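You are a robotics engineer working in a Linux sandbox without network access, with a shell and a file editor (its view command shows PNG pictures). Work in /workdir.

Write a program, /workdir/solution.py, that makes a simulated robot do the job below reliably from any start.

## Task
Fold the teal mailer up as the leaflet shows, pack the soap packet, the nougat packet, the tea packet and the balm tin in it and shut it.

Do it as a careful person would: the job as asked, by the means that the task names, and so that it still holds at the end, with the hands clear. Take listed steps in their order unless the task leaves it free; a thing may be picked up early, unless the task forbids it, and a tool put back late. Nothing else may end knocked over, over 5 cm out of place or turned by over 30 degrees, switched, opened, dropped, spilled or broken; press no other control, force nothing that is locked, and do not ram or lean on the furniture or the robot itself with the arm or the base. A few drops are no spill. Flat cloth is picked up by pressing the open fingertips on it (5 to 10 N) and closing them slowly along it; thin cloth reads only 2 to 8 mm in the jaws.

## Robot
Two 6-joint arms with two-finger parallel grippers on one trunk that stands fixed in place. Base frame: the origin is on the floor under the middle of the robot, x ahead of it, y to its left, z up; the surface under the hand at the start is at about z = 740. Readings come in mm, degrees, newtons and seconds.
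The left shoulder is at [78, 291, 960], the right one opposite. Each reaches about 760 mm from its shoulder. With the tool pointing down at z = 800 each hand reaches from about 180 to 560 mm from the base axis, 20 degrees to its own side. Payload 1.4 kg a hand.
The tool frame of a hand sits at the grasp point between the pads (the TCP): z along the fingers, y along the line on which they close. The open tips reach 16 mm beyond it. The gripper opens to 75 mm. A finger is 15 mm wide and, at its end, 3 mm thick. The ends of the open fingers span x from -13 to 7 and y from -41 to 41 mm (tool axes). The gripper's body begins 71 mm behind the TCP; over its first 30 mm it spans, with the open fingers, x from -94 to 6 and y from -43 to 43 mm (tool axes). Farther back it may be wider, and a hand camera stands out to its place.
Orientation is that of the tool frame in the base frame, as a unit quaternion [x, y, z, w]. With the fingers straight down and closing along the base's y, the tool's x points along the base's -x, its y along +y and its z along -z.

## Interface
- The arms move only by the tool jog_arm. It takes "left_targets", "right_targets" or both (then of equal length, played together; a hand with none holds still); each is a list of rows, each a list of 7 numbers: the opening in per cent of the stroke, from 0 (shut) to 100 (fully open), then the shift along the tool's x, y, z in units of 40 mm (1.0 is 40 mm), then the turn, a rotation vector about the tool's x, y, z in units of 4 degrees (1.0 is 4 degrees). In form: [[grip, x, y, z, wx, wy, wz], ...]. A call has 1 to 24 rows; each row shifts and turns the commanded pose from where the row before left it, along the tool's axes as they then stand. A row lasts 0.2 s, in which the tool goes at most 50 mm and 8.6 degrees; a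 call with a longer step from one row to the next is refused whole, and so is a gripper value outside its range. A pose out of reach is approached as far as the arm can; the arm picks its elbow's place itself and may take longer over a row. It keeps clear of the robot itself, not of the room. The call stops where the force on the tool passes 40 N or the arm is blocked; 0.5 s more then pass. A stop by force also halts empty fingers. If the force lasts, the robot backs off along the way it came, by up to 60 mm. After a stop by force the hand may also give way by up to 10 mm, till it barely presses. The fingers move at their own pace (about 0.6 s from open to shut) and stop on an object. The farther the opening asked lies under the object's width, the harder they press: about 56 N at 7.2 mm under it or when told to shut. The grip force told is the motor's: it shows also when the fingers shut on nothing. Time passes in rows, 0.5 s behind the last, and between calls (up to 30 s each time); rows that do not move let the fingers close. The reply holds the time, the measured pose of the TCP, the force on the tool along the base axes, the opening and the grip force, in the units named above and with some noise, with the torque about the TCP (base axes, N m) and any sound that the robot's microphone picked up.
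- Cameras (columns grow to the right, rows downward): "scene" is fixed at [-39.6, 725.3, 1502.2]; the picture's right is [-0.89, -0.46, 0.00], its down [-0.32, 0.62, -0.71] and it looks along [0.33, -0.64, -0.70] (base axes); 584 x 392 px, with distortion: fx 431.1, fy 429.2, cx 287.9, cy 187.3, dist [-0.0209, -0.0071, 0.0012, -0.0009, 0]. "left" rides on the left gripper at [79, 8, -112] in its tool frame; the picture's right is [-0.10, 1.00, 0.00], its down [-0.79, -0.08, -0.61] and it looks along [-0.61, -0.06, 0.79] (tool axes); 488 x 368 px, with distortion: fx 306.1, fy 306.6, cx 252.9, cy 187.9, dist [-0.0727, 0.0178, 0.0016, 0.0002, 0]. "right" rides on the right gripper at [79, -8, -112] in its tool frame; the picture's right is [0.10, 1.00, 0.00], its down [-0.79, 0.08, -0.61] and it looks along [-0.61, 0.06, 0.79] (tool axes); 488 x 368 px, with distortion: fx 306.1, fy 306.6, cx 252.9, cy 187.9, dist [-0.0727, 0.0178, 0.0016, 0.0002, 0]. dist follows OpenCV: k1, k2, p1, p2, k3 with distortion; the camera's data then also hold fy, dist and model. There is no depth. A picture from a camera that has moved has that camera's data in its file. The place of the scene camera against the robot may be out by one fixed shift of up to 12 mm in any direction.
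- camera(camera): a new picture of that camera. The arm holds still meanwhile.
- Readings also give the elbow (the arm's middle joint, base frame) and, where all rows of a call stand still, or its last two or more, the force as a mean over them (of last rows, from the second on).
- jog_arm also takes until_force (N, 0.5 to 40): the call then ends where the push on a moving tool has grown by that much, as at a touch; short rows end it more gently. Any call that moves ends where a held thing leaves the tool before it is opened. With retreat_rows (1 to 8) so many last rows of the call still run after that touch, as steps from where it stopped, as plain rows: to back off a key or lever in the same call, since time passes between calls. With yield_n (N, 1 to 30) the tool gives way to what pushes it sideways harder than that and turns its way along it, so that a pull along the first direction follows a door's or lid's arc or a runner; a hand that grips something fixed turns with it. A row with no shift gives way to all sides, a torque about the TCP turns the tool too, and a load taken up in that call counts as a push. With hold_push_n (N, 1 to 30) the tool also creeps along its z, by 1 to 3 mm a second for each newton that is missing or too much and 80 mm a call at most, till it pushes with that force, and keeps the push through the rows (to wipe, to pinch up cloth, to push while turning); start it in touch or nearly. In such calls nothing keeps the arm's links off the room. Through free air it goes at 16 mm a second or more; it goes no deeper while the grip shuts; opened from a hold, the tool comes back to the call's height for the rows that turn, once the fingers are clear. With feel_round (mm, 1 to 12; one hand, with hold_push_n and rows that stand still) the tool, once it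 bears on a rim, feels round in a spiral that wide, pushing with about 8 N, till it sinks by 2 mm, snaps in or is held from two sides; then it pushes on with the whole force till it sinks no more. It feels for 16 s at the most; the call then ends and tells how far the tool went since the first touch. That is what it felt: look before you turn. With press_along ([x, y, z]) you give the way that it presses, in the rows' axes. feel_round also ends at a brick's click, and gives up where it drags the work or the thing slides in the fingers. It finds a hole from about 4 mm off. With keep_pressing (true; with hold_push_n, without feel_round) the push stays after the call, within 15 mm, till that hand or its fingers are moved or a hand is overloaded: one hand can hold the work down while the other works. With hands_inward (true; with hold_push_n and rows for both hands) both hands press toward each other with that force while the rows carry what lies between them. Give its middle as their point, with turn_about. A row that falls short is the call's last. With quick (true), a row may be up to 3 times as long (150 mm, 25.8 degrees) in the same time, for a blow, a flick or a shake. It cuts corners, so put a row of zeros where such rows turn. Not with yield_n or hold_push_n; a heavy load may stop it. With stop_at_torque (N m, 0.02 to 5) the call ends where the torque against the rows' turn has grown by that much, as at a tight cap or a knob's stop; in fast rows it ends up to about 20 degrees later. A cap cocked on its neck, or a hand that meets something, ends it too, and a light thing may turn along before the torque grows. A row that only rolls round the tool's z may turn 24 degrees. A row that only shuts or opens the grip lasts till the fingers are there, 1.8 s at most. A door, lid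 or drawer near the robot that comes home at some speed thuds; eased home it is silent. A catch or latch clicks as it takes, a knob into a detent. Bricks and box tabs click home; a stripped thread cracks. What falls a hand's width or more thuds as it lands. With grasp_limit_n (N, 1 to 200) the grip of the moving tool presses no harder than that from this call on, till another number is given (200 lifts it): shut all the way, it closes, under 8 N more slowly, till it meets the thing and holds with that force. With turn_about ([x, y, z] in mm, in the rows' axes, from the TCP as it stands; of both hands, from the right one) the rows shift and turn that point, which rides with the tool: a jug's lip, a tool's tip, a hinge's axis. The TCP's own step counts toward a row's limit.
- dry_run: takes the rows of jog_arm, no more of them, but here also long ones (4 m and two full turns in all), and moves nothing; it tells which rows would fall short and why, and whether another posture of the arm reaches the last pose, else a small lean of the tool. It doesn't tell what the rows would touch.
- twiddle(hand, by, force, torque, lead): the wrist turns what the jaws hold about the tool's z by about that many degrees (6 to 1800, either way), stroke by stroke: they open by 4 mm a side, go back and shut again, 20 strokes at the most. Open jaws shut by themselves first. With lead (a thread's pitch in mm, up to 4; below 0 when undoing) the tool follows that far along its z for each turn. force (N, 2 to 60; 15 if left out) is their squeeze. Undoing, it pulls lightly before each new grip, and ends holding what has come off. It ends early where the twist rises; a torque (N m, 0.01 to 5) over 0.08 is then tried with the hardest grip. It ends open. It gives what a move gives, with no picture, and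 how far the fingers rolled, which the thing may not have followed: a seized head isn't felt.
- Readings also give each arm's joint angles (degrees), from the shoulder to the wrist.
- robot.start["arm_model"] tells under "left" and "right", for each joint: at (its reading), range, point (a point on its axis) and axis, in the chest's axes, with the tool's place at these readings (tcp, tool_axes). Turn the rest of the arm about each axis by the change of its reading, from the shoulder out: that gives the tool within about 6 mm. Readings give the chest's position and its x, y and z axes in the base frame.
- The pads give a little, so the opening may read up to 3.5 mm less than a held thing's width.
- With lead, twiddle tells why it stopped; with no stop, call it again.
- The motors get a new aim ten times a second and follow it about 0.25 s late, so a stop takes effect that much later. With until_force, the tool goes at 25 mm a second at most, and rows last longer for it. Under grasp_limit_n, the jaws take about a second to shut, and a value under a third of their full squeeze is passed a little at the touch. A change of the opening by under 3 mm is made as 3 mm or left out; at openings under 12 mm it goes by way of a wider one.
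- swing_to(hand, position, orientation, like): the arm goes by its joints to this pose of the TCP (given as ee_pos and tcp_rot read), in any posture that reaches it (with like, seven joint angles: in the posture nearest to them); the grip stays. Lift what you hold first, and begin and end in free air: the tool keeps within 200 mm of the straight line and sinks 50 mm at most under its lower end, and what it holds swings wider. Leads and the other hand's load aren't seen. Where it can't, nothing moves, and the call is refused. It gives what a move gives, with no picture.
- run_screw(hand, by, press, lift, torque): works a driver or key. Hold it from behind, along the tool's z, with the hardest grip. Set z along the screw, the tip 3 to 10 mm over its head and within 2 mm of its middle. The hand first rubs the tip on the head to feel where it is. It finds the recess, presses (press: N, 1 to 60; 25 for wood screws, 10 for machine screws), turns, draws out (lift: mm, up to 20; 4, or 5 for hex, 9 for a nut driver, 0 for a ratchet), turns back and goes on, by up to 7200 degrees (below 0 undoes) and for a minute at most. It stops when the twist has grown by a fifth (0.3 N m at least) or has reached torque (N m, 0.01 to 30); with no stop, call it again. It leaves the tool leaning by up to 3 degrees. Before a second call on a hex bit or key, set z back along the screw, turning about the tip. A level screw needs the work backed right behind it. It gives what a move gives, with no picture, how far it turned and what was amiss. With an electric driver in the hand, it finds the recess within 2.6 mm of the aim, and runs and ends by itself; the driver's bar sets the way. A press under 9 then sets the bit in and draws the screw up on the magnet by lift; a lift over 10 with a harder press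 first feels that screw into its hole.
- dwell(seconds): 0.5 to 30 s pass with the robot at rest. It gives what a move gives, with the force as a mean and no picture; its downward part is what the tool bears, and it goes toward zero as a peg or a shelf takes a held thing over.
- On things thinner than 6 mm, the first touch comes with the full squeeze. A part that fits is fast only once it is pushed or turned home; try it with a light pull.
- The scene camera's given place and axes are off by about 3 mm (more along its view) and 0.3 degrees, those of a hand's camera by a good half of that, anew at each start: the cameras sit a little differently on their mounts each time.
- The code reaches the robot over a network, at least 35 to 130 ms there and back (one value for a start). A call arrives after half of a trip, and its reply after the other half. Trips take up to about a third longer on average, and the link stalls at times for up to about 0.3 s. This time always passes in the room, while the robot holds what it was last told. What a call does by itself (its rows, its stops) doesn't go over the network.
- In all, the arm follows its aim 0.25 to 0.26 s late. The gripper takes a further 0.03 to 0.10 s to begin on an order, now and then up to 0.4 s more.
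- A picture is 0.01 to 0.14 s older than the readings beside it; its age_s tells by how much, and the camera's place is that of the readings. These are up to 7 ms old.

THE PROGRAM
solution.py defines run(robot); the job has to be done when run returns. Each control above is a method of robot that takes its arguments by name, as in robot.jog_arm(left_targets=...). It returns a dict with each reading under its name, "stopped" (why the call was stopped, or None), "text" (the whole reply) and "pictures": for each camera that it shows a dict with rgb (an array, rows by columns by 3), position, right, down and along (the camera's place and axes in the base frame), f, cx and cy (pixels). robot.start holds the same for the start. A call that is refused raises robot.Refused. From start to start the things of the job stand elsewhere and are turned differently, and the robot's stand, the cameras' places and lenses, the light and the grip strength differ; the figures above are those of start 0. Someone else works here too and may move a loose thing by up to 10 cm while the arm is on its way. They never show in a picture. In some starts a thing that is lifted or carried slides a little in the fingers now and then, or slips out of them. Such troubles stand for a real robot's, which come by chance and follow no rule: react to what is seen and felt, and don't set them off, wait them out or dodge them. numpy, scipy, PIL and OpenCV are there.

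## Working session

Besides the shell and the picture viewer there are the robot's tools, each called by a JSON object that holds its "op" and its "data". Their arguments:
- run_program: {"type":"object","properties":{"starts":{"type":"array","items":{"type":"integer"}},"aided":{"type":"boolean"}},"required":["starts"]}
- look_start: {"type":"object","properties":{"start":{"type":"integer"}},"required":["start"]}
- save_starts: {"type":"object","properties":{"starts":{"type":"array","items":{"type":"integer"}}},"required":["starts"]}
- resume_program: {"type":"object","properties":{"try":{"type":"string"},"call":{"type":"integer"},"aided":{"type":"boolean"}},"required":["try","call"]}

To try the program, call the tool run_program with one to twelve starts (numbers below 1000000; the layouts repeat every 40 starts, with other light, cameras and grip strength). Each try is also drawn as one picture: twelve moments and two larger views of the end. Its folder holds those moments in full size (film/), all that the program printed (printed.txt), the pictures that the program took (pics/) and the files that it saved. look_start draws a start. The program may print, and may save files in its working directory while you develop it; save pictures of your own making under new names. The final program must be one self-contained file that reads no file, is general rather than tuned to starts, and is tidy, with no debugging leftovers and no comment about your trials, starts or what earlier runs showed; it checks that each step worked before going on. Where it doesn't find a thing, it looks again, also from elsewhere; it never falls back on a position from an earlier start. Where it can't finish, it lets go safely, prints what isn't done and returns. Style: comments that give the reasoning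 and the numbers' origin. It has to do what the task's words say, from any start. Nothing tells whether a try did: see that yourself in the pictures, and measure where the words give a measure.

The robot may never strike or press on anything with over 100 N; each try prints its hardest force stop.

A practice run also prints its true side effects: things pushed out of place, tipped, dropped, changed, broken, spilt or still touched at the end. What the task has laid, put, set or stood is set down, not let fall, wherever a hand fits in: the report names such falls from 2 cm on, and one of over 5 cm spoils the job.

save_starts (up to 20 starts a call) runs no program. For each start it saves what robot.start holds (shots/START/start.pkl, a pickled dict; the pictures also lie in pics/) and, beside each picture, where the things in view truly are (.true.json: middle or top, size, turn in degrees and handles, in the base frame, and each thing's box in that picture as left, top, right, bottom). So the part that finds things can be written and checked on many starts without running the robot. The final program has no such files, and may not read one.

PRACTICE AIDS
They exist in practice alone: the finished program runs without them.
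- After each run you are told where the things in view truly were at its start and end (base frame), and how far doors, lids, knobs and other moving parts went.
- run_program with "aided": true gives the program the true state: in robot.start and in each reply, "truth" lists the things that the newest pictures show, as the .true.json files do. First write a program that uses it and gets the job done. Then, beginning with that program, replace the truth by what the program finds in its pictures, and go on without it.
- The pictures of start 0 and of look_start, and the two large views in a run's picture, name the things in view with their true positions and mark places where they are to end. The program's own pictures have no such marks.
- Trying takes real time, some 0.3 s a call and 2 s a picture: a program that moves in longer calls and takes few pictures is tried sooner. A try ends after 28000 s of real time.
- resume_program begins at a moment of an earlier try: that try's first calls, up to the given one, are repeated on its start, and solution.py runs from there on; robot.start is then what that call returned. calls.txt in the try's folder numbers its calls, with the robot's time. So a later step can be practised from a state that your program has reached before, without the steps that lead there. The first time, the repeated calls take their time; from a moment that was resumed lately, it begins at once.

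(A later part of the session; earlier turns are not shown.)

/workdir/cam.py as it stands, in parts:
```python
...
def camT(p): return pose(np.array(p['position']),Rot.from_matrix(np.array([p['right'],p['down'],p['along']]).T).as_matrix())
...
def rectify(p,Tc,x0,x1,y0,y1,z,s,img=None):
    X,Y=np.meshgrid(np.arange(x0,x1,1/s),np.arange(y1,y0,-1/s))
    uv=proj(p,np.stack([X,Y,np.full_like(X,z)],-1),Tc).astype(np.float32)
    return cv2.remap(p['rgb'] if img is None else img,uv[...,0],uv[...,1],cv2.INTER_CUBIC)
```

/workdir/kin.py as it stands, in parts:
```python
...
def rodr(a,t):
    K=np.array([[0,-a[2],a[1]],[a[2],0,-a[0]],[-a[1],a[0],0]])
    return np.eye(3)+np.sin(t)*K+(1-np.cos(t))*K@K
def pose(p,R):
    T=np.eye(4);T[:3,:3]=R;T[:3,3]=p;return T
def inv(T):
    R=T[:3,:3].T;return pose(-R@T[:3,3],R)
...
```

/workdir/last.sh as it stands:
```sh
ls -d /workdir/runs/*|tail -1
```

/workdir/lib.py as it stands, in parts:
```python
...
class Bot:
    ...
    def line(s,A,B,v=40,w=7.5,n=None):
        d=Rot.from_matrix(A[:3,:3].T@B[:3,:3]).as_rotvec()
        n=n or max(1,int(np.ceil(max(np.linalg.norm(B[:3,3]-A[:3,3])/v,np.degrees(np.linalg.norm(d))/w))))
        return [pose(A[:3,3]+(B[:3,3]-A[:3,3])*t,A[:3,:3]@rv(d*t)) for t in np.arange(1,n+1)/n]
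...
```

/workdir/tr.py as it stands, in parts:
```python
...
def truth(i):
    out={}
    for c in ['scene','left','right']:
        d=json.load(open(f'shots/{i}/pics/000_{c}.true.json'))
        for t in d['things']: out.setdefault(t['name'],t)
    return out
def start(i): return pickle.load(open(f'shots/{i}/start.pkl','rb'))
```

```bash
cd /workdir; d=$(./last.sh); cat $d/log.txt; python3 -c "
from cam import *;import pickle
R=pickle.load(open('$d/recs.pkl','rb'));o=[]
for r,ax in zip(R,[0,1,1,0]):
    p=r['pic'];Tt=pose(r['r']['left_ee_pos'],Rot.from_quat(r['r']['left_tcp_rot']).as_matrix())
    Pl=Tt@pose([0,0,0],np.array([[1,0,0],[0,0,1],[0,-1,0.]]) if ax==0 else np.array([[0,0,-1],[1,0,0],[0,-1,0.]]))
    im=rectify(p,inv(Pl)@camT(p),-120,100,-30,130,0,4);im=(255*(im/255.)**.6).astype(np.uint8)
    for v in range(-120,100,20): cv2.line(im,((v+120)*4,0),((v+120)*4,10),(255,0,0),1+(v==0)*2)
    for v in range(-20,130,20): cv2.line(im,(0,(130-v)*4),(10,(130-v)*4),(255,0,0),1+(v==0)*2)
    o.append(im)
cv2.imwrite('v/a.png',np.vstack([np.hstack(o[:2]),np.hstack(o[2:])])[...,::-1])
"
```

```text
[ 18.7   8.4 143.3 -22.3  24.  -37.5] [331.1 -59.3 901.4]
```

View /workdir/v/a.png

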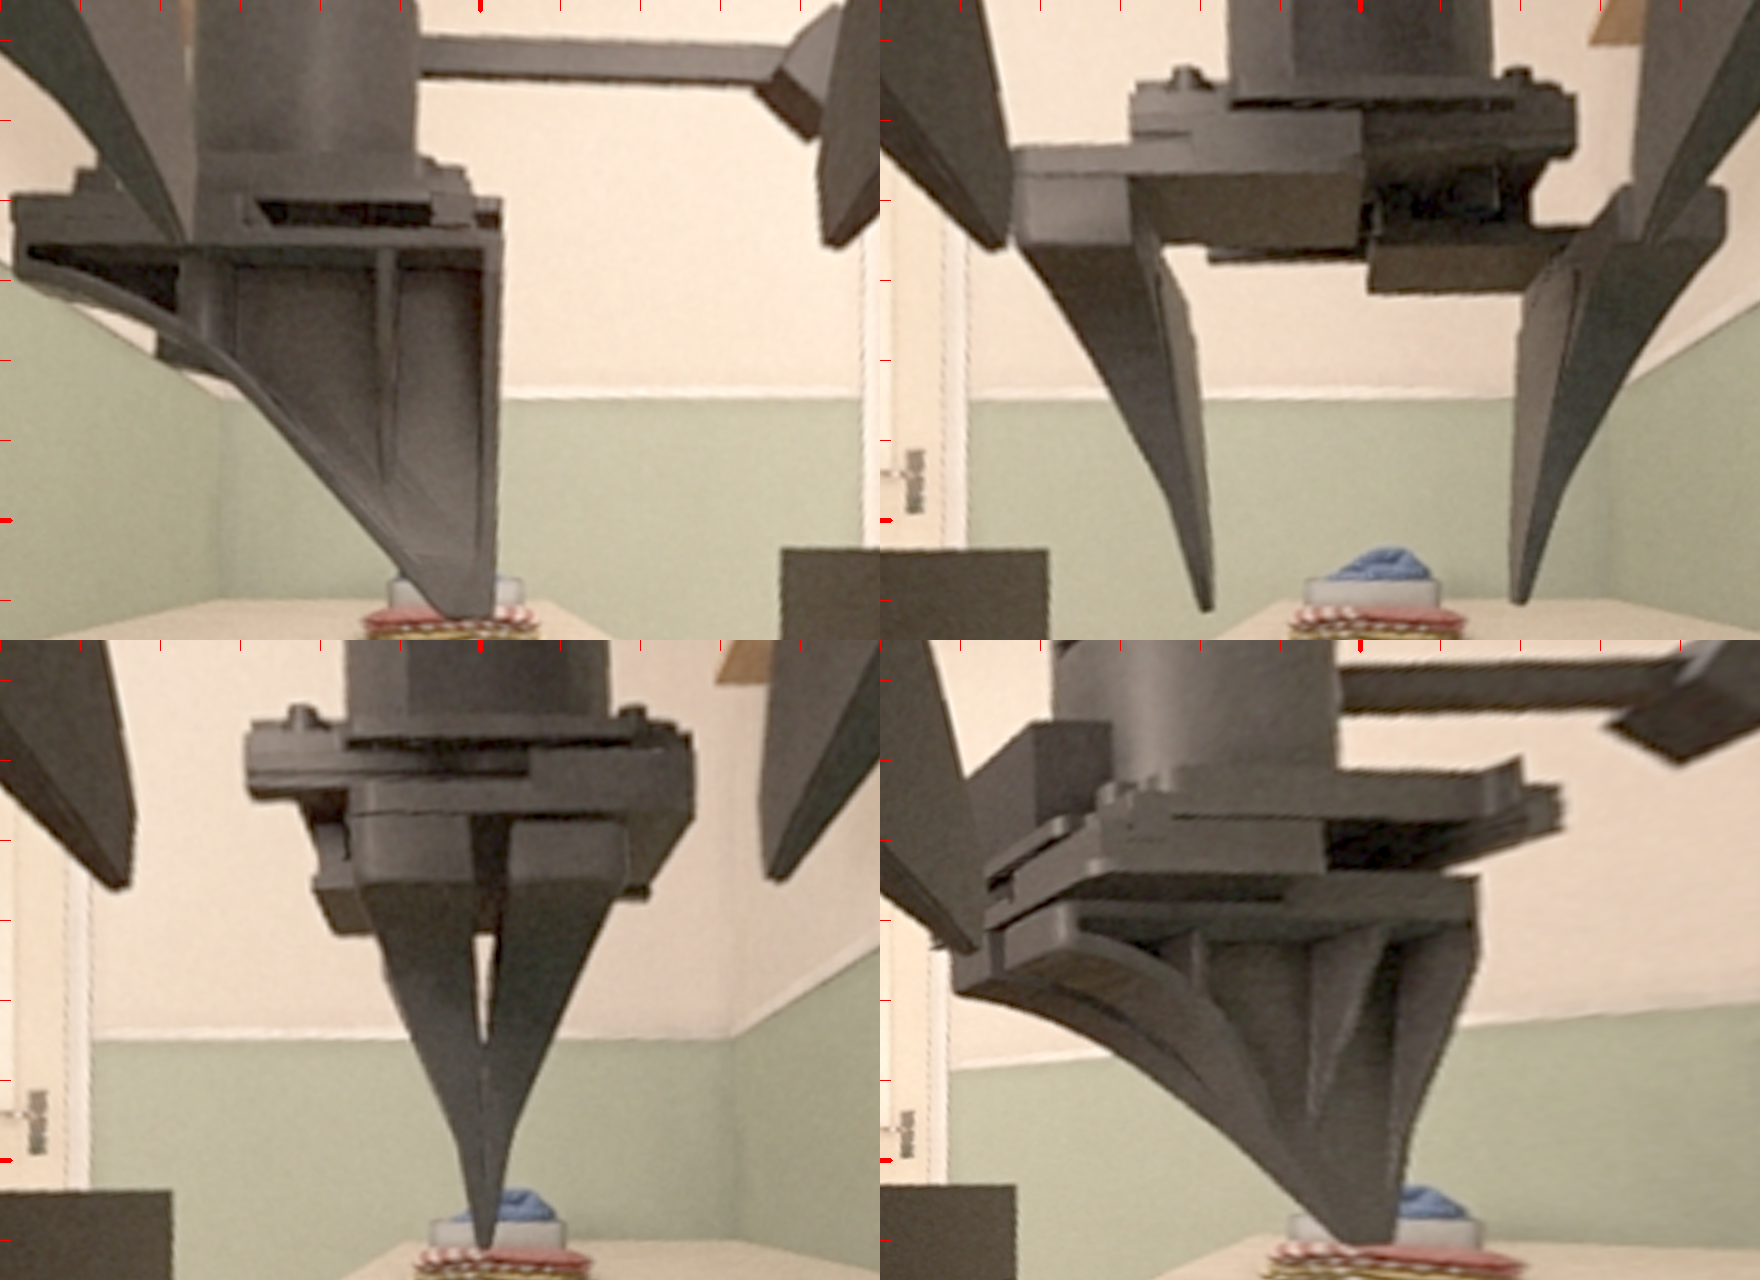

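```bash
cd /workdir; python3 -c "
from cam import *;from tr import *;from fit0 import OUT
P=np.load('truepose.npy');o=[]
for i in range(20):
    p=start(i)['pictures']['scene']
    C=pose([0,0,0],rodr([0,0,1],np.pi/2))@camT(p)
    im=rectify(p,C,-700,700,50,1000,740,.3)
    f=lambda x,y:(int((-y+700)*.3),int((1000-x)*.3))
    for x in range(200,1000,200): cv2.line(im,f(x,-700),f(x,700),(0,0,255),1)
    cv2.line(im,f(0,0),f(1000,0),(0,0,255),1)
    W=OUT@rodr([0,0,1],P[i,2])[:2,:2].T+P[i,:2]
    cv2.polylines(im,[np.array([f(*w) for w in W])],True,(255,0,0),1)
    T=truth(i)
    for n in ['soap packet','nougat packet','tea packet','balm tin']:
        if n in T: cv2.circle(im,f(*T[n]['centre'][:2]),10,(255,0,255),1)
    cv2.putText(im,str(i),(5,20),0,.7,(255,255,0),2);o.append(im)
cv2.imwrite('v/a.png',np.vstack([np.hstack(o[r*4:r*4+4]) for r in range(5)])[...,::-1])
"
```

```text
(no output)
```

View /workdir/v/a.png

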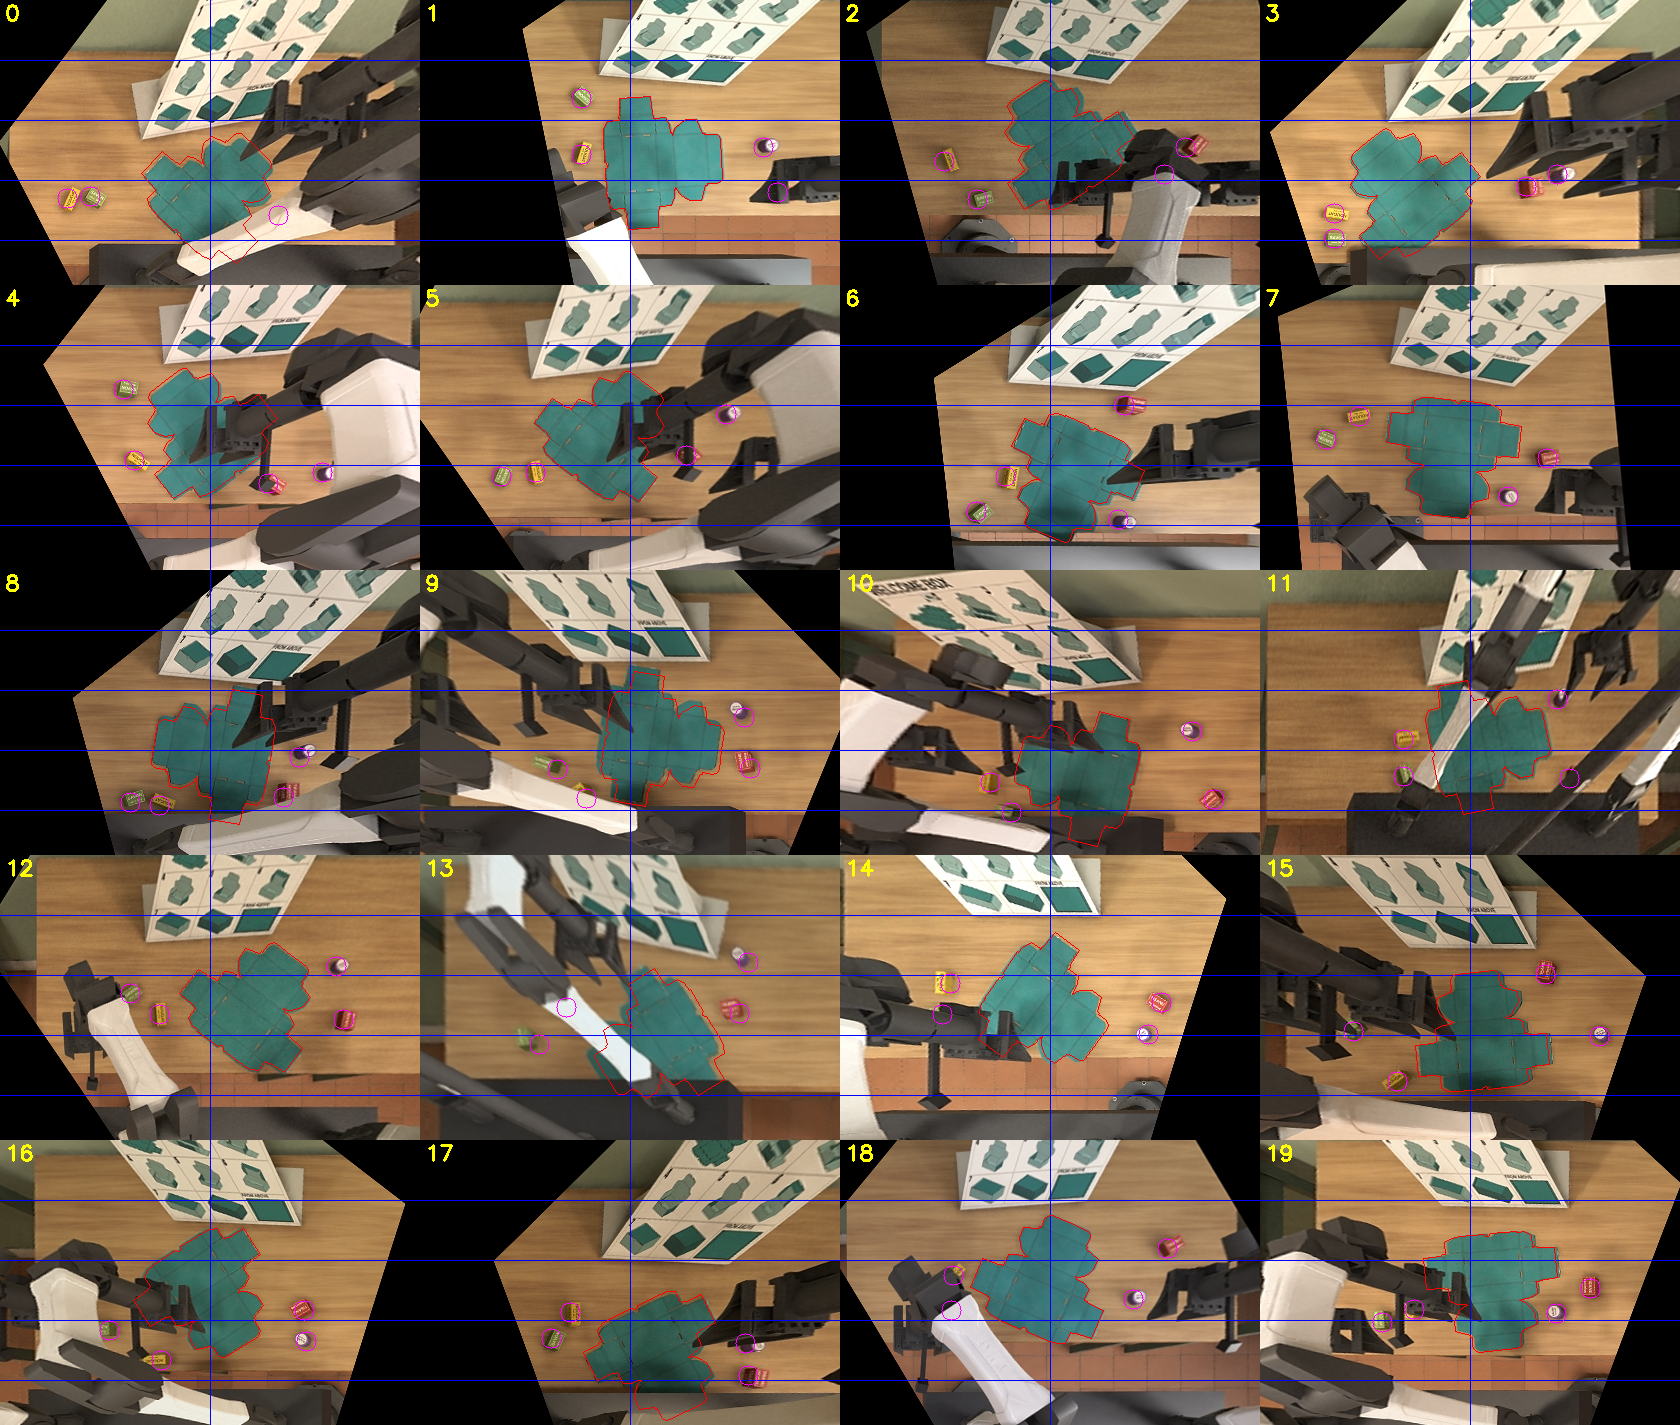

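```bash
cd /workdir; mkdir -p src; cat > src/a_geom.py <<'E'
import numpy as np
import cv2
from scipy.optimize import least_squares
from scipy.spatial.transform import Rotation

LEFT, RIGHT = "left", "right"
HANDS = (LEFT, RIGHT)


class Trouble(Exception):
    """A step could not be done, or did not hold."""


# ---------------------------------------------------------------- geometry

def unit(v):
    v = np.asarray(v, float)
    return v / np.linalg.norm(v)


def turn(axis, degrees):
    """Rotation matrix about a unit axis."""
    x, y, z = axis
    k = np.array([[0, -z, y], [z, 0, -x], [-y, x, 0.0]])
    a = np.radians(degrees)
    return np.eye(3) + np.sin(a) * k + (1 - np.cos(a)) * k @ k


def rx(degrees):
    return turn((1, 0, 0), degrees)


def ry(degrees):
    return turn((0, 1, 0), degrees)


def rz(degrees):
    return turn((0, 0, 1), degrees)


def from_rotvec(degrees):
    angle = np.linalg.norm(degrees)
    return turn(np.asarray(degrees) / angle, angle) if angle > 1e-9 else np.eye(3)


def rotvec(rot):
    return np.degrees(cv2.Rodrigues(np.ascontiguousarray(rot))[0].ravel())


def pose(position=(0, 0, 0), rot=np.eye(3)):
    t = np.eye(4)
    t[:3, :3], t[:3, 3] = rot, position
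    return t


def inv(t):
    return pose(-t[:3, :3].T @ t[:3, 3], t[:3, :3].T)


def apply(t, points):
    return np.asarray(points, float) @ t[:3, :3].T + t[:3, 3]


def shifted(t, by):
    return pose(t[:3, 3] + by, t[:3, :3])


def wrap(degrees):
    return (degrees + 180) % 360 - 180


def yaw_of(t):
    return np.degrees(np.arctan2(t[1, 0], t[0, 0]))


def cosd(a):
    return np.cos(np.radians(a))


def sind(a):
    return np.sin(np.radians(a))


def blend(a, b, share):
    """The pose that share of the way from a to b."""
    spin = rotvec(a[:3, :3].T @ b[:3, :3])
    return pose(a[:3, 3] + share * (b[:3, 3] - a[:3, 3]), a[:3, :3] @ from_rotvec(spin * share))


def apart(a, b):
    """Distance (mm) and angle (degrees) between two poses."""
    return np.linalg.norm(a[:3, 3] - b[:3, 3]), np.linalg.norm(rotvec(a[:3, :3].T @ b[:3, :3]))


def hand_down(heading, lean=0.0, toward=0.0):
    """Tool axes with the fingers down and the gripper's back (its -x) facing `heading`;
    then the fingertips are swung by `lean` degrees to the direction `toward`."""
    return turn((sind(toward), -cosd(toward), 0), lean) @ rz(heading) @ np.diag([-1.0, 1, -1])
E
cat > src/b_arm.py <<'E'
# -------------------------------------------------------------------- arms

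JOINTS = [0, 1, 3, 4, 5, 6]     # the third of the seven listed joints is a fixed dummy
TIP = 16.0                      # the fingertips reach this far beyond the TCP
STROKE = 75.0
# Degrees by which each joint yields per N m of gravity load without its motor
# noticing, and rough link masses (kg) for that load; both fitted to camera measurements.
SAG = np.array([0.0, 0.06, 0.12, 0.7, 0.5, 0.0])
MASSES = (1.2, 1.0, 0.45, 0.4, 0.9)


class Arm:
    """Kinematics of one arm, with the joint offsets that separate its readings from the truth."""

    def __init__(self, start, hand):
        model = start["arm_model"][hand]
        chest = np.array(start["chest position"], float)
        self.hand = hand
        self.side = 1 if hand == LEFT else -1
        self.rest = np.array(model["at"], float)[JOINTS]
        self.low, self.high = np.array(model["range"], float)[JOINTS].T
        self.points = np.array(model["point"], float)[JOINTS] + chest
        self.axes = np.array([unit(a) for a in np.array(model["axis"])[JOINTS]])
        tool = Rotation.from_matrix(np.array(model["tool_axes"]).T).as_matrix()
        self.tool = pose(np.array(model["tcp"]) + chest, tool)
        self.offsets = np.zeros(6)
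        self.mount = np.eye(4)      # error of the camera's seat on the hand

    def chain(self, q):
        """Tool pose, and a point and the axis of each joint, at joint angles q."""
        rot, shift = np.eye(3), np.zeros(3)
        points, axes = np.empty((6, 3)), np.empty((6, 3))
        for i in range(6):
            points[i], axes[i] = rot @ self.points[i] + shift, rot @ self.axes[i]
            rot = rot @ turn(self.axes[i], q[i] - self.rest[i])
            shift = points[i] - rot @ self.points[i]
        return pose(shift, rot) @ self.tool, points, axes

    def forward(self, q):
        return self.chain(q)[0]

    def solve(self, target, q):
        """Joint angles nearest to q for a tool pose, and the miss in mm (1 degree counts 3.5 mm)."""
        q = np.array(q, float)
        for _ in range(40):
            tool, points, axes = self.chain(q)
            spin = np.radians(rotvec(target[:3, :3] @ tool[:3, :3].T))
            miss = np.r_[target[:3, 3] - tool[:3, 3], 200 * spin]
            if np.linalg.norm(miss) < 0.05:
                break
            jac = np.vstack([np.cross(axes, tool[:3, 3] - points).T, 200 * axes.T])
            step = np.degrees(np.linalg.solve(jac.T @ jac + 25 * np.eye(6), jac.T @ miss))
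            q = np.clip(q + step * min(1, 20 / np.abs(step).max()), self.low, self.high)
        return q, np.linalg.norm(miss)

    def sag(self, q):
        tool, points, axes = self.chain(q)
        centres = [(points[1] + points[2]) / 2, (points[2] + points[3]) / 2, points[3], points[4],
                   apply(tool, (-40, 0, -110))]
        torque = np.zeros(6)
        for centre, mass, carried_by in zip(centres, MASSES, (2, 3, 3, 4, 6)):
            moment = np.cross(centre - points[:carried_by], (0, 0, -9.81e-3 * mass))
            torque[:carried_by] += (moment * axes[:carried_by]).sum(1)
        return SAG * torque

    def error(self, q):
        """The rigid motion that takes the pose read at q to the true one."""
        return self.forward(q + self.offsets + self.sag(q)) @ inv(self.forward(q))

    def command_for(self, target, q):
        """The pose to ask for so that the tool truly comes to `target`; its joints; the miss."""
        bias = self.offsets + self.sag(q)
        true_q, miss = self.solve(target, q + bias)
        q = true_q - self.offsets - self.sag(true_q - bias)
        return self.forward(q), q, miss

    def margin(self, q):
        """Degrees left to the nearest joint limit. The elbow is straight at 14, not at its limit."""
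        return min((q - self.low).min(), (self.high - q).min(), q[2] - 24)


class Rig:
    """The robot's controls in terms of true tool poses."""

    def __init__(self, robot):
        self.robot = robot
        self.reading = robot.start
        self.arms = {h: Arm(robot.start, h) for h in HANDS}
        self.command = {h: self.read_pose(h) for h in HANDS}
        self.opening = {h: self.reading[h + "_opening"] for h in HANDS}
        self.aim = {h: self.where(h) for h in HANDS}

    def read_pose(self, hand):
        rot = Rotation.from_quat(self.reading[hand + "_tcp_rot"]).as_matrix()
        return pose(self.reading[hand + "_ee_pos"], rot)

    def joints(self, hand):
        return np.array(self.reading[hand + "_joint angles"], float)[JOINTS]

    def where(self, hand):
        return self.arms[hand].error(self.joints(hand)) @ self.read_pose(hand)

    def force(self, hand):
        return np.array(self.reading[hand + "_force"], float)

    def gap(self, hand):
        return self.reading[hand + "_opening"]

    @staticmethod
    def steps(first, waypoints, pace=40.0, spin=7.5):
        """One pose a row along straight legs; a row may take 50 mm and 8.6 degrees at the most."""
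        rows = []
        for point in waypoints:
            distance, angle = apart(first, point)
            count = max(1, int(np.ceil(max(distance / pace, angle / spin) - 1e-6)))
            rows += [blend(first, point, (i + 1) / count) for i in range(count)]
            first = point
        return rows

    def trace(self, hand, rows, q=None):
        """Commands and joint angles for true poses, or None where the arm can't follow them."""
        arm = self.arms[hand]
        q = self.joints(hand) if q is None else q
        commands, angles = [], []
        for row in rows:
            command, q, miss = arm.command_for(row, q)
            if miss > 0.5 or arm.margin(q) < 0.5:
                return None
            commands.append(command)
            angles.append(q)
        return commands, angles

    def play(self, paths, openings=None, **options):
        """Run true poses, one a row, for one hand or both. False if the call was stopped."""
        count = max(len(p) for p in paths.values())
        plan = {}
        for hand, path in paths.items():
            path = list(path) + [path[-1]] * (count - len(path))
            traced = self.trace(hand, path)
            if traced is None:
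                raise Trouble(f"the {hand} arm can't reach where it has to go")
            gaps = list(np.atleast_1d((openings or {}).get(hand, self.opening[hand])))
            plan[hand] = path, traced[0], gaps + [gaps[-1]] * (count - len(gaps))
        for first in range(0, count, 24):
            targets = {}
            for hand, (path, commands, gaps) in plan.items():
                rows = []
                for i in range(first, min(first + 24, count)):
                    step = inv(self.command[hand]) @ commands[i]
                    grip = float(np.clip(100 * gaps[i] / STROKE, 0, 100))
                    rows.append([grip, *(step[:3, 3] / 40).tolist(), *(rotvec(step[:3, :3]) / 4).tolist()])
                    self.command[hand], self.aim[hand], self.opening[hand] = commands[i], path[i], gaps[i]
                targets[hand + "_targets"] = rows
            self.reading = self.robot.jog_arm(**targets, **options)
            if self.reading["stopped"] or "out of reach" in self.reading["text"]:
                for hand in plan:
                    self.command[hand], self.aim[hand] = self.read_pose(hand), self.where(hand)
                return False
        return True

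    def move(self, hand, *waypoints, pace=40.0, spin=7.5, opening=None, **options):
        rows = self.steps(self.aim[hand], waypoints, pace, spin)
        return self.play({hand: rows}, None if opening is None else {hand: opening}, **options)

    def move_both(self, waypoints, pace=40.0, spin=7.5, openings=None):
        return self.play({h: self.steps(self.aim[h], w, pace, spin) for h, w in waypoints.items()}, openings)

    def grip(self, hand, opening, **options):
        return self.play({hand: [self.aim[hand]]}, {hand: opening}, **options)

    def picture(self, camera):
        data = self.robot.camera(camera=camera)["pictures"][camera]
        view = View(data, camera)
        if camera in HANDS:
            view.q, view.tool = self.joints(camera), self.read_pose(camera)
            view.seat = inv(view.tool) @ view.place
            view.place = self.where(camera) @ view.seat @ self.arms[camera].mount
        return view
E
cat > src/c_view.py <<'E'
# ----------------------------------------------------------------- pictures

class View:
    """A picture with its camera's model."""

    def __init__(self, data, name):
        self.name = name
        self.rgb = np.asarray(data["rgb"])
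        axes = np.array([data["right"], data["down"], data["along"]], float).T
        self.place = pose(data["position"], Rotation.from_matrix(axes).as_matrix())
        self.focal = np.array([data["f"], data.get("fy", data["f"])], float)
        self.centre = np.array([data["cx"], data["cy"]], float)
        self.dist = np.array(data.get("dist", np.zeros(5)), float)
        r, g, b = cv2.split(cv2.GaussianBlur(self.rgb.astype(np.float32), (0, 0), 0.7))
        # Teal has much less red than green and blue, wood much more, and the grey robot
        # lies between; the 30 keeps the grain of dark pixels from counting as colour.
        self.cool = ((g + b) / 2 - r) / (r + g + b + 30)
        self.teal = self.cool > 0.07
        self.warm = (self.cool < -0.08) & (r > 70)

    def project(self, points, place=None):
        place = self.place if place is None else place
        local = (np.asarray(points, float) - place[:3, 3]) @ place[:3, :3]
        depth = np.maximum(local[..., 2], 1e-3)
        x, y = local[..., 0] / depth, local[..., 1] / depth
        k1, k2, p1, p2, k3 = self.dist
        r2 = np.minimum(x * x + y * y, 1.5)     # beyond the picture the polynomial folds back
        radial = 1 + r2 * (k1 + r2 * (k2 + r2 * k3))
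        flat = np.stack([x * radial + 2 * p1 * x * y + p2 * (r2 + 2 * x * x),
                         y * radial + p1 * (r2 + 2 * y * y) + 2 * p2 * x * y], -1)
        return np.clip(flat * self.focal + self.centre, -1e4, 1e4)

    def on_level(self, pixels, z):
        """Where the rays through these pixels meet the level plane at height z."""
        matrix = np.array([[self.focal[0], 0, self.centre[0]], [0, self.focal[1], self.centre[1]], [0, 0, 1]])
        flat = cv2.undistortPoints(np.asarray(pixels, float).reshape(-1, 1, 2), matrix, self.dist).reshape(-1, 2)
        rays = np.c_[flat, np.ones(len(flat))] @ self.place[:3, :3].T
        return self.place[:3, 3] + rays * ((z - self.place[2, 3]) / rays[:, 2])[:, None]

    @staticmethod
    def sample(image, pixels):
        pixels = np.asarray(pixels, np.float32)
        grid = pixels.reshape(-1, pixels.shape[-2], 2)
        values = cv2.remap(image.astype(np.float32), grid[..., 0], grid[..., 1], cv2.INTER_LINEAR)
        return values.reshape(pixels.shape[:-1] + image.shape[2:])
E
cat > src/d_blank.py <<'E'
# ------------------------------------------------------------ the flat blank
# Box frame: origin on the table under the middle of the floor panel, x along the
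# long side, y toward the lid, z up. All sizes were measured on the blank, in mm.

TABLE = 740.0
CARD = 3.0
HALF_OUTLINE = [
    (0, -104.5), (7, -107.5), (10.5, -114.6), (95, -114.6), (95, -112.8), (122, -110.6), (146.5, -97.6),
    (146.5, -60), (146.5, -57.9), (156.3, -57.9), (163, -54), (218.8, -50.9), (218.8, 50.9), (163, 54),
    (156.3, 57.9), (146.5, 57.9), (146.5, 60), (146.5, 97.6), (122, 110.4), (95, 112.3), (95, 114.6), (87, 117),
    (99.5, 120.8), (112, 130), (125.5, 147.6), (135, 164.2), (135, 200.4), (87.2, 216.6), (87.2, 224.3),
    (81.9, 224.3), (81.9, 256), (78.6, 266.4), (72, 272.6), (62, 275.8), (0, 275.8)]
OUTLINE = np.array(HALF_OUTLINE + [(-x, y) for x, y in HALF_OUTLINE[-2:0:-1]], float)


def edge_points(polygon, spacing=4.0, shortest=8.0):
    """Points along an anticlockwise polygon's sides, with their outward normals."""
    points, normals = [], []
    for a, b in zip(polygon, np.roll(polygon, -1, 0)):
        length = np.linalg.norm(b - a)
        if length >= shortest:
            count = max(1, int(length / spacing))
            points += [a + (b - a) * (i + 0.5) / count for i in range(count)]
            normals += [np.array([b[1] - a[1], a[0] - b[0]]) / length] * count
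    return np.array(points), np.array(normals)


def match_outline(view, place, reach):
    """Pair the blank's outline, seen from `place` (box frame), with the teal-to-wood edges within
    `reach` pixels. Gives the model points, the pixels found and the edges' normals there."""
    flat, normal = edge_points(OUTLINE)
    # An edge that faces the camera shows the card's dark side, which ends on the table.
    facing = ((place[:2, 3] - flat) * normal).sum(1) > 0
    points = np.c_[flat, np.where(facing, 0, CARD)]
    pixels = view.project(points, place)
    along = view.project(points + np.c_[-normal[:, 1], normal[:, 0], 0 * facing], place) - pixels
    across = np.c_[along[:, 1], -along[:, 0]] / (np.linalg.norm(along, axis=1)[:, None] + 1e-9)
    outward = view.project(points + np.c_[normal, 0 * facing], place) - pixels
    across *= np.sign((outward * across).sum(1))[:, None]
    offsets = np.arange(-reach - 3, reach + 3.1, 0.5)
    lines = pixels[:, None] + across[:, None] * offsets[None, :, None]
    teal, warm, red = (view.sample(image, lines) for image in (view.teal, view.warm, view.rgb[..., 0]))
    rise = (red[:, 7:-5] - red[:, 5:-7]).clip(0) * (teal[:, :-12] > 0.5) * (warm[:, 12:] > 0.5)
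    offsets = offsets[6:-6]
    score = rise / (1 + (offsets / reach) ** 2)
    weight = rise ** 2 * (np.abs(np.arange(len(offsets)) - score.argmax(1)[:, None]) <= 3)
    found = pixels + across * ((weight * offsets).sum(1) / (weight.sum(1) + 1e-9))[:, None]
    good = score.max(1) > 3
    return points[good], found[good], across[good]


def edge_misses(view, place, matches):
    points, pixels, normals = matches
    return ((view.project(points, place) - pixels) * normals).sum(1)


def fit_camera(view, guess, reaches=(45, 45, 30, 30, 20, 12, 8, 5, 3, 3)):
    """The camera's pose over the flat blank, from its outline. An uncalibrated hand camera is
    mostly turned (up to 6 degrees, 35 pixels), so its position is held while the search is wide."""
    place = guess
    for reach in reaches:
        matches = match_outline(view, place, reach)
        if len(matches[0]) < 30:
            return None

        def moved(x, place=place):
            return pose(place[:3, 3] + x[:3], from_rotvec(x[3:] / 3.5) @ place[:3, :3])

        def misses(x):
            trial = moved(x)
            drift = (trial[:3, 3] - guess[:3, 3]) * (0.1 if reach > 10 else 0.02)
            return np.r_[edge_misses(view, trial, matches), drift]

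        place = moved(least_squares(misses, np.zeros(6), loss="cauchy", f_scale=max(0.5, reach / 8)).x)
    if np.median(np.abs(edge_misses(view, place, matches))) > 0.6:
        return None
    return place, matches


def calibrate(rig, sightings, box):
    """Fit both arms' joint offsets, the cameras' seats and the blank's pose to hand pictures of it.
    The priors are the stated errors: a degree at the shoulder, up to three at the wrist, 2 mm at a seat."""
    spread = np.tile(np.r_[0.8, 1.0, 1.5, 2.0, 2.0, 3.0, 1.2, 1.2, 2.0, 0.2, 0.2, 0.2], 2)
    notes = []
    for view, place, matches in sightings:
        # How firmly the picture fixes each way of moving the camera; edges are good to about half a
        # pixel but err together, and the arm's play adds about 1 mm and 0.25 degrees that no model has.
        base = edge_misses(view, place, matches)
        jac = np.array([edge_misses(view, place @ pose(d[:3], from_rotvec(d[3:])), matches) - base
                        for d in np.eye(6) * 0.01]).T / 0.01
        covariance = np.linalg.inv(jac.T @ jac / 1.5 ** 2 + 1e-4 * np.eye(6))
        covariance += np.diag([1.0] * 3 + [0.2] * 3) ** 2
        arm = rig.arms[view.name]
        notes.append((view, place, np.linalg.cholesky(np.linalg.inv(covariance)).T, view.q + arm.sag(view.q),
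                      inv(arm.forward(view.q)) @ view.tool @ view.seat))

    def unpack(x):
        parts = {h: (p[:6], pose(p[6:9], from_rotvec(p[9:]))) for h, p in zip(HANDS, x[:24].reshape(2, 12))}
        return parts, pose(box[:3, 3] + [x[24], x[25], 0], rz(x[26]) @ box[:3, :3])

    def misses(x):
        parts, trial = unpack(x)
        rows = [x[:24] / spread, x[24:] / (15, 15, 3)]
        for view, place, weight, q, seat in notes:
            offsets, mount = parts[view.name]
            slip = inv(trial @ place) @ rig.arms[view.name].forward(q + offsets) @ seat @ mount
            rows.append(weight @ np.r_[slip[:3, 3], rotvec(slip[:3, :3])])
        return np.concatenate(rows)

    fit = least_squares(misses, np.zeros(27), loss="soft_l1", f_scale=2.0)
    parts, box = unpack(fit.x)
    for hand, (offsets, mount) in parts.items():
        rig.arms[hand].offsets, rig.arms[hand].mount = offsets, mount
    for hand in HANDS:
        arm = rig.arms[hand]
        rig.aim[hand] = arm.error(rig.joints(hand)) @ rig.command[hand]
    return box, np.sqrt(np.mean(fit.fun[27:] ** 2))
E
cat > dev.py <<'E'
"""dev harness: loads src/*.py into one namespace, logs, checkpoints"""
import glob,pickle,os,time,traceback
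for _f in sorted(glob.glob('/workdir/src/*.py')): exec(compile(open(_f).read(),_f,'exec'))
np.set_printoptions(precision=1,suppress=True,linewidth=200)
def log(*a):
    with open('log.txt','a') as f: print(*a,file=f)
SHORT={'front wall':'F','back wall':'B','lid':'lid','tuck flap':'T','left front ear':'lfe','right front ear':'rfe','left back ear':'lbe','right back ear':'rbe','left outer wall':'lo','left wall top':'lt','left inner wall':'li','right outer wall':'ro','right wall top':'rt','right inner wall':'ri','left lid wing':'lw','right lid wing':'rw'}
class Spy:
    def __init__(s,robot,n=0):
        s.robot=robot;s.Refused=robot.Refused;s.start=dict(robot.start);s.n=n;s.truth={};s.see(robot.start);s.t=0
    def see(s,r):
        s.truth={t['name']:t for t in r.get('truth',[])}
    def __getattr__(s,name):
        def call(**kw):
            r=getattr(s.robot,name)(**kw);s.n+=1;s.see(r);s.t=r.get('time',s.t)
            if r.get('stopped'): log('   #%d stopped: %s'%(s.n,r['stopped']))
            for l in r['text'].split('\n'):
                if any(w in l for w in('sound','short','heard','click','thud','microphone')): log('   #%d'%s.n,l[:200])
            return r
        return call
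    def angles(s): return {v:s.truth['teal mailer '+k]['now'] for k,v in SHORT.items() if 'teal mailer '+k in s.truth}
    def state(s,only=None):
        m=s.truth.get('teal mailer');a=s.angles()
        return ('#%d '%s.n)+(f"box {m['centre'][0]:.0f},{m['centre'][1]:.0f},{m['centre'][2]:.0f} y{m['yaw']:.0f} t{m['tilt']} " if m else '')+' '.join(f'{k}={v:.0f}' for k,v in a.items() if (abs(v)>=2 if only is None else k in only))
    def box(s):
        m=s.truth['teal mailer'];return pose([*m['centre'][:2],740],rz(m['yaw']))
def save(name,rig,**kw):
    d={k:v for k,v in rig.__dict__.items() if k!='robot'}
    pickle.dump(dict(rig=d,n=rig.robot.n,**kw),open(f'ck_{name}.pkl','wb'));log(f'== checkpoint {name} at call {rig.robot.n}')
def load(robot,run,name):
    d=pickle.load(open(glob.glob(f'/workdir/runs/{run}*/ck_{name}.pkl')[0],'rb'))
    rig=Rig.__new__(Rig);rig.__dict__.update(d['rig']);rig.robot=Spy(robot,d['n']);return rig,d
def tipT(B,p,R): return B@pose(np.array(p,float)-R@[0,0,TIP],R)
E
cat > solution.py <<'E'
import sys; sys.path.insert(0,'/workdir')
from dev import *
def run(robot):
    spy=Spy(robot);rig=Rig(spy)
    park={h:pose([200,450*rig.arms[h].side,1000],hand_down(30*rig.arms[h].side)) for h in HANDS}
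    rig.move_both({h:[park[h]] for h in HANDS})
    rig.picture('scene');B=spy.box();S=[]
    for h in HANDS:
        sg=rig.arms[h].side
        for x,y,z,hd,ln,tw in [(300,120,930,-30,-10,-30),(330,0,860,-100,0,0),(400,60,840,20,10,0),(330,60,830,-70,25,-90),(260,0,850,-40,15,90),(420,-40,870,-50,20,-40)]:
            rig.move(h,pose([x,y*sg-40,z],hand_down(hd*sg,ln,tw*sg)));rig.grip(h,75)
            v=rig.picture(h);f=fit_camera(v,inv(B)@v.place)
            log(h,None if f is None else len(f[1][0]))
            if f: S.append((v,*f))
        rig.move(h,pose([300,150*sg,930],hand_down(-30*sg)),park[h])
    t=time.time();B2,e=calibrate(rig,S,B);log(time.time()-t,e,B2[:3,3],yaw_of(B2),np.load('/workdir/truepose.npy')[15]*[1,1,57.296])
    for h in HANDS: log(rig.arms[h].offsets,rig.arms[h].mount[:3,3])
    rig.picture('scene')
    save('cal',rig,B=B2)
    B=B2
    for h in HANDS:
        sg=rig.arms[h].side;R=hand_down(90-45*sg)
        rig.move(h,pose([300,150*sg,930],hand_down(-30*sg)),tipT(B,[-40*sg,0,30],R),opening=0)
        for z in [10,7,5,3,1,-1,-3,-5,-8,-11,-14,10]:
            rig.move(h,tipT(B,[-40*sg,0,z],R))
            log(h,z,apply(inv(B)@rig.where(h),[0,0,TIP]),rig.force(h))
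        rig.move(h,pose([300,150*sg,930],hand_down(-30*sg)),park[h])
E
```

```text
(no output)
```

{"op": "run_program", "data": {"starts": [15], "aided": true}}

```text
start 15: the program ran to its end; ended at 86 s after 69 calls; force stops 0; side effects: none; picture: runs/007_start15/film.png
truly, at the start (base frame, mm): teal mailer middle [333.0, -41.0, 741.0], turned -85.0 degrees; soap packet middle [413.0, 387.0, 751.0], turned -46.0 degrees; teal mailer inside top [337.0, -41.0, 743.0], turned -85.0 degrees; nougat packet middle [245.0, 243.0, 750.0], turned 126.0 degrees; tea packet middle [601.0, -251.0, 751.0], turned -11.0 degrees; balm tin middle [394.0, -432.0, 751.0], turned 116.0 degrees; teal mailer left wall top middle [319.0, 118.0, 741.0], turned to 0.0 degrees (shut 90.0, open 0.0); teal mailer left outer wall middle [322.0, 86.0, 741.0], turned to -0.0 degrees (shut 90.0, open 0.0); teal mailer left inner wall middle [316.0, 150.0, 741.0], turned to 0.0 degrees (shut 90.0, open 0.0); teal mailer left front ear middle [239.0, 71.0, 741.0], turned to -0.0 degrees (shut 90.0, open 0.0); teal mailer left back ear middle [406.0, 86.0, 741.0], turned to 0.0 degrees (shut 90.0, open 0.0); teal mailer right front ear middle [260.0, -168.0, 741.0], turned to -0.0 degrees (shut 90.0, open 0.0); teal mailer right outer wall middle [345.0, -168.0, 741.0], turned to -0.0 degrees (shut 90.0, open 0.0); teal mailer right wall top middle [348.0, -200.0, 741.0], turned to 0.0 degrees (shut 90.0, open 0.0); teal mailer right inner wall middle [350.0, -232.0, 741.0], turned to 0.0 degrees (shut 90.0, open 0.0); teal mailer front wall middle [248.0, -49.0, 741.0], turned to 0.0 degrees (shut 90.0, open 0.0)
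truly, at the end (base frame, mm): teal mailer middle [333.0, -41.0, 741.0], turned -85.0 degrees; teal mailer inside top [337.0, -41.0, 743.0], turned -85.0 degrees; nougat packet middle [245.0, 243.0, 750.0], turned 126.0 degrees; tea packet middle [601.0, -251.0, 751.0], turned -11.0 degrees; balm tin middle [394.0, -432.0, 751.0], turned 116.0 degrees; teal mailer right inner wall middle [350.0, -232.0, 742.0], turned to 0.0 degrees (shut 90.0, open 0.0); teal mailer right front ear middle [260.0, -168.0, 742.0], turned to -0.0 degrees (shut 90.0, open 0.0); teal mailer right wall top middle [347.0, -200.0, 742.0], turned to -0.0 degrees (shut 90.0, open 0.0); teal mailer right outer wall middle [345.0, -168.0, 742.0], turned to 0.0 degrees (shut 90.0, open 0.0); teal mailer left inner wall middle [316.0, 150.0, 741.0], turned to 0.0 degrees (shut 90.0, open 0.0); teal mailer left wall top middle [319.0, 118.0, 741.0], turned to -0.0 degrees (shut 90.0, open 0.0)
truly, parts that move: teal mailer left wall top turns from 90 (shut) to 0 (open) degrees: 0 at the start, 0 to 0 on the way, -0 at the end; teal mailer left outer wall turns from 90 (shut) to 0 (open) degrees: -0 at the start, -0 to -0 on the way, -0 at the end; teal mailer left inner wall turns from 90 (shut) to 0 (open) degrees: 0 at the start, 0 to 0 on the way, 0 at the end; teal mailer left front ear turns from 90 (shut) to 0 (open) degrees: -0 at the start, -0 to -0 on the way, 0 at the end; teal mailer left back ear turns from 90 (shut) to 0 (open) degrees: 0 at the start, 0 to 0 on the way, 0 at the end; teal mailer right front ear turns from 90 (shut) to 0 (open) degrees: -0 at the start, -0 to -0 on the way, -0 at the end; teal mailer right outer wall turns from 90 (shut) to 0 (open) degrees: -0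 at the start, -0 to -0 on the way, 0 at the end; teal mailer right wall top turns from 90 (shut) to 0 (open) degrees: 0 at the start, 0 to 0 on the way, -0 at the end
```

```bash
cd /workdir; d=$(./last.sh); cat $d/log.txt
```

```text
left 209
left 123
left 137
left 141
left 129
left 146
right 239
right 134
right 134
right 149
right 130
right 140
0.47947168350219727 0.7183835422419481 [330.3 -38.7 740. ] -85.10717036446707 [333.1 -41.  -84.8]
[ 0.4 -0.6 -0.3 -0.6  1.9 -2.1] [ 0.   0.1 -2.1]
[-0.8 -0.5 -0.3 -0.1 -1.3  2.2] [ 0.1 -0.1 -0.2]
== checkpoint cal at call 41
left 10 [-39.2   0.1  12.2] [ 0.3 -0.3  1.2]
left 7 [-39.7   0.8   9.3] [-0.7  1.1  0.8]
left 5 [-39.    0.6   7.6] [-0.4  0.6  0.5]
left 3 [-38.9   0.8   5.7] [ 0.3 -0.4  0.4]
left 1 [-39.5   1.1   4. ] [0.  0.7 0.7]
left -1 [-39.5   1.1   2.8] [-1.1  1.3  1.7]
left -3 [-39.6   1.3   2.5] [-1.1  1.6  1.9]
left -5 [-39.5   1.2   2.6] [-1.2  2.3  3.1]
left -8 [-39.6   1.2   2.2] [-1.9  2.7  5.5]
left -11 [-39.4   1.    2.3] [-0.6  1.3  5.3]
left -14 [-39.6   1.2   2.1] [-1.6  1.8  6.7]
left 10 [-42.4  -2.1   4. ] [ 2.1 -1.7 -1.2]
right 10 [39.1  0.3  9.8] [ 3.5  4.1 -0.4]
right 7 [39.2 -0.6  7.6] [-0.2 -0.2  0.9]
right 5 [38.9 -0.4  5.8] [-0.5 -0.2  0.3]
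right 3 [38.9  0.2  4. ] [0.1 0.7 2.7]
right 1 [38.8 -0.4  3. ] [-0.2  0.3  1.1]
right -1 [38.8 -0.4  2.7] [-1.7 -2.7  3.8]
right -3 [39.1 -0.2  2.7] [-0.7 -0.4  3.3]
right -5 [39.2 -0.   2.6] [-0.5 -1.   4.9]
right -8 [38.8 -0.3  2.5] [-0.8 -1.3  5. ]
right -11 [39.2 -0.1  2.3] [-1.4 -1.3  6.3]
right -14 [39.1 -0.1  2.2] [-2.7 -2.5  9.1]
right 10 [42.3 -5.6  5.3] [ 0.8  0.1 -2.4]
```

```bash
cd /workdir; cat >> dev.py <<'E'
def tip(rig,h,B): return apply(inv(B)@rig.where(h),[0,0,TIP])
E
cat > solution.py <<'E'
import sys; sys.path.insert(0,'/workdir')
from dev import *
def run(robot):
    rig,d=load(robot,'007','cal');B=d['B'];spy=rig.robot
    L,R=HANDS
    Rr=hand_down(90+45,25,180)
    rig.move(R,pose([300,-150,930],hand_down(30)),tipT(B,[70,20,40],Rr),opening=0)
    rig.move(R,tipT(B,[70,20,-22],Rr),pace=15);log(rig.force(R))
    Rl=hand_down(0,25,90)
    X=-60
    rig.move(L,pose([300,200,930],hand_down(-30)),tipT(B,[X,-125,30],Rl),opening=0)
    rig.move(L,tipT(B,[X,-125,-4],Rl),pace=10);log(tip(rig,L,B),rig.joints(L))
    rig.move(L,tipT(B,[X,-104,-3],Rl),pace=5);log(tip(rig,L,B),rig.force(L),spy.state())
    rig.picture(L);rig.picture('scene')
    for a in [5,10,20,30,45,60,75,90]:
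        Rl=hand_down(0,25*(1-a/90),90)
        rig.move(L,tipT(B,[X,-56.4-46*cosd(a),46*sind(a)],Rl),pace=5);log(a,tip(rig,L,B),rig.force(L),spy.state())
        if a in(30,90): rig.picture(L);rig.picture('scene')
    for a in [90,110,130,150]:
        rig.move(L,*[tipT(B,[X,-56.4-46*cosd(b),46*sind(b)],hand_down(0,max(0,b-110)*.5,90)) for b in range(60,a+1,10)],pace=8);log(a,tip(rig,L,B),rig.force(L),spy.state())
        rig.move(L,*[tipT(B,[X,-56.4-50*cosd(b),50*sind(b)],hand_down(0,0,90)) for b in range(a,29,-10)],pace=8);log('  back',tip(rig,L,B),spy.state())
        spy.dwell(seconds=10);log('  10s',spy.state())
    rig.picture(L);rig.picture('scene')
E
```

```text
(no output)
```

{"op": "resume_program", "data": {"try": "007_start15", "call": 41, "aided": true}}

```text
start 15: the program ran to its end; ended at 149 s after 34 calls; force stops 0; side effects: welcome mailer is still touched; picture: runs/008_start15/film.png
truly, at the start (base frame, mm): teal mailer middle [333.0, -41.0, 741.0], turned -85.0 degrees; soap packet middle [413.0, 387.0, 751.0], turned -46.0 degrees; teal mailer inside top [337.0, -41.0, 743.0], turned -85.0 degrees; nougat packet middle [245.0, 243.0, 750.0], turned 126.0 degrees; tea packet middle [601.0, -251.0, 751.0], turned -11.0 degrees; balm tin middle [394.0, -432.0, 751.0], turned 116.0 degrees; teal mailer left wall top middle [319.0, 118.0, 741.0], turned to 0.0 degrees (shut 90.0, open 0.0); teal mailer left outer wall middle [322.0, 86.0, 741.0], turned to -0.0 degrees (shut 90.0, open 0.0); teal mailer left inner wall middle [316.0, 150.0, 741.0], turned to 0.0 degrees (shut 90.0, open 0.0); teal mailer left front ear middle [239.0, 71.0, 741.0], turned to -0.0 degrees (shut 90.0, open 0.0); teal mailer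 left back ear middle [406.0, 86.0, 741.0], turned to 0.0 degrees (shut 90.0, open 0.0); teal mailer right front ear middle [260.0, -168.0, 741.0], turned to -0.0 degrees (shut 90.0, open 0.0); teal mailer right outer wall middle [345.0, -168.0, 741.0], turned to -0.0 degrees (shut 90.0, open 0.0); teal mailer right wall top middle [348.0, -200.0, 741.0], turned to 0.0 degrees (shut 90.0, open 0.0); teal mailer right inner wall middle [350.0, -232.0, 741.0], turned to 0.0 degrees (shut 90.0, open 0.0); teal mailer front wall middle [248.0, -49.0, 741.0], turned to 0.0 degrees (shut 90.0, open 0.0)
truly, at the end (base frame, mm): teal mailer middle [333.0, -40.0, 741.0], turned -85.0 degrees; soap packet middle [413.0, 387.0, 751.0], turned -46.0 degrees; teal mailer inside top [337.0, -40.0, 743.0], turned -85.0 degrees; nougat packet middle [245.0, 243.0, 750.0], turned 126.0 degrees; tea packet middle [601.0, -251.0, 751.0], turned -11.0 degrees; balm tin middle [394.0, -432.0, 751.0], turned 116.0 degrees; teal mailer right outer wall middle [345.0, -167.0, 741.0], turned to 0.0 degrees (shut 90.0, open 0.0); teal mailer front wall middle [248.0, -48.0, 742.0], turned to 0.0 degrees (shut 90.0, open 0.0); teal mailer left front ear middle [239.0, 71.0, 742.0], turned to -0.0 degrees (shut 90.0, open 0.0); teal mailer right back ear middle [428.0, -152.0, 741.0], turned to 0.0 degrees (shut 90.0, open 0.0); teal mailer right wall top middle [348.0, -200.0, 742.0], turned to -0.0 degrees (shut 90.0, open 0.0); teal mailer back wall middle [419.0, -33.0, 741.0], turned to 0.0 degrees (shut 90.0, open 0.0); teal mailer right front ear middle [260.0, -167.0, 741.0], turned to 0.0 degrees (shut 90.0, open 0.0); teal mailer right inner wall middle [351.0, -231.0, 742.0],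 turned to -0.0 degrees (shut 90.0, open 0.0); teal mailer left outer wall middle [322.0, 87.0, 741.0], turned to -0.0 degrees (shut 90.0, open 0.0); teal mailer left wall top middle [319.0, 119.0, 741.0], turned to -0.0 degrees (shut 90.0, open 0.0)
truly, parts that move: teal mailer left wall top turns from 90 (shut) to 0 (open) degrees: 0 at the start, 0 to 0 on the way, -0 at the end; teal mailer left outer wall turns from 90 (shut) to 0 (open) degrees: -0 at the start, -0 to -0 on the way, -0 at the end; teal mailer left inner wall turns from 90 (shut) to 0 (open) degrees: 0 at the start, 0 to 0 on the way, 0 at the end; teal mailer left front ear turns from 90 (shut) to 0 (open) degrees: -0 at the start, -0 to -0 on the way, -0 at the end; teal mailer left back ear turns from 90 (shut) to 0 (open) degrees: 0 at the start, 0 to 0 on the way, -0 at the end; teal mailer right front ear turns from 90 (shut) to 0 (open) degrees: -0 at the start, -0 to -0 on the way, 0 at the end; teal mailer right outer wall turns from 90 (shut) to 0 (open) degrees: -0 at the start, -0 to -0 on the way, 0 at the end; teal mailer right wall top turns from 90 (shut) to 0 (open) degrees: 0 at the start, 0 to 0 on the way, -0 at the end
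```

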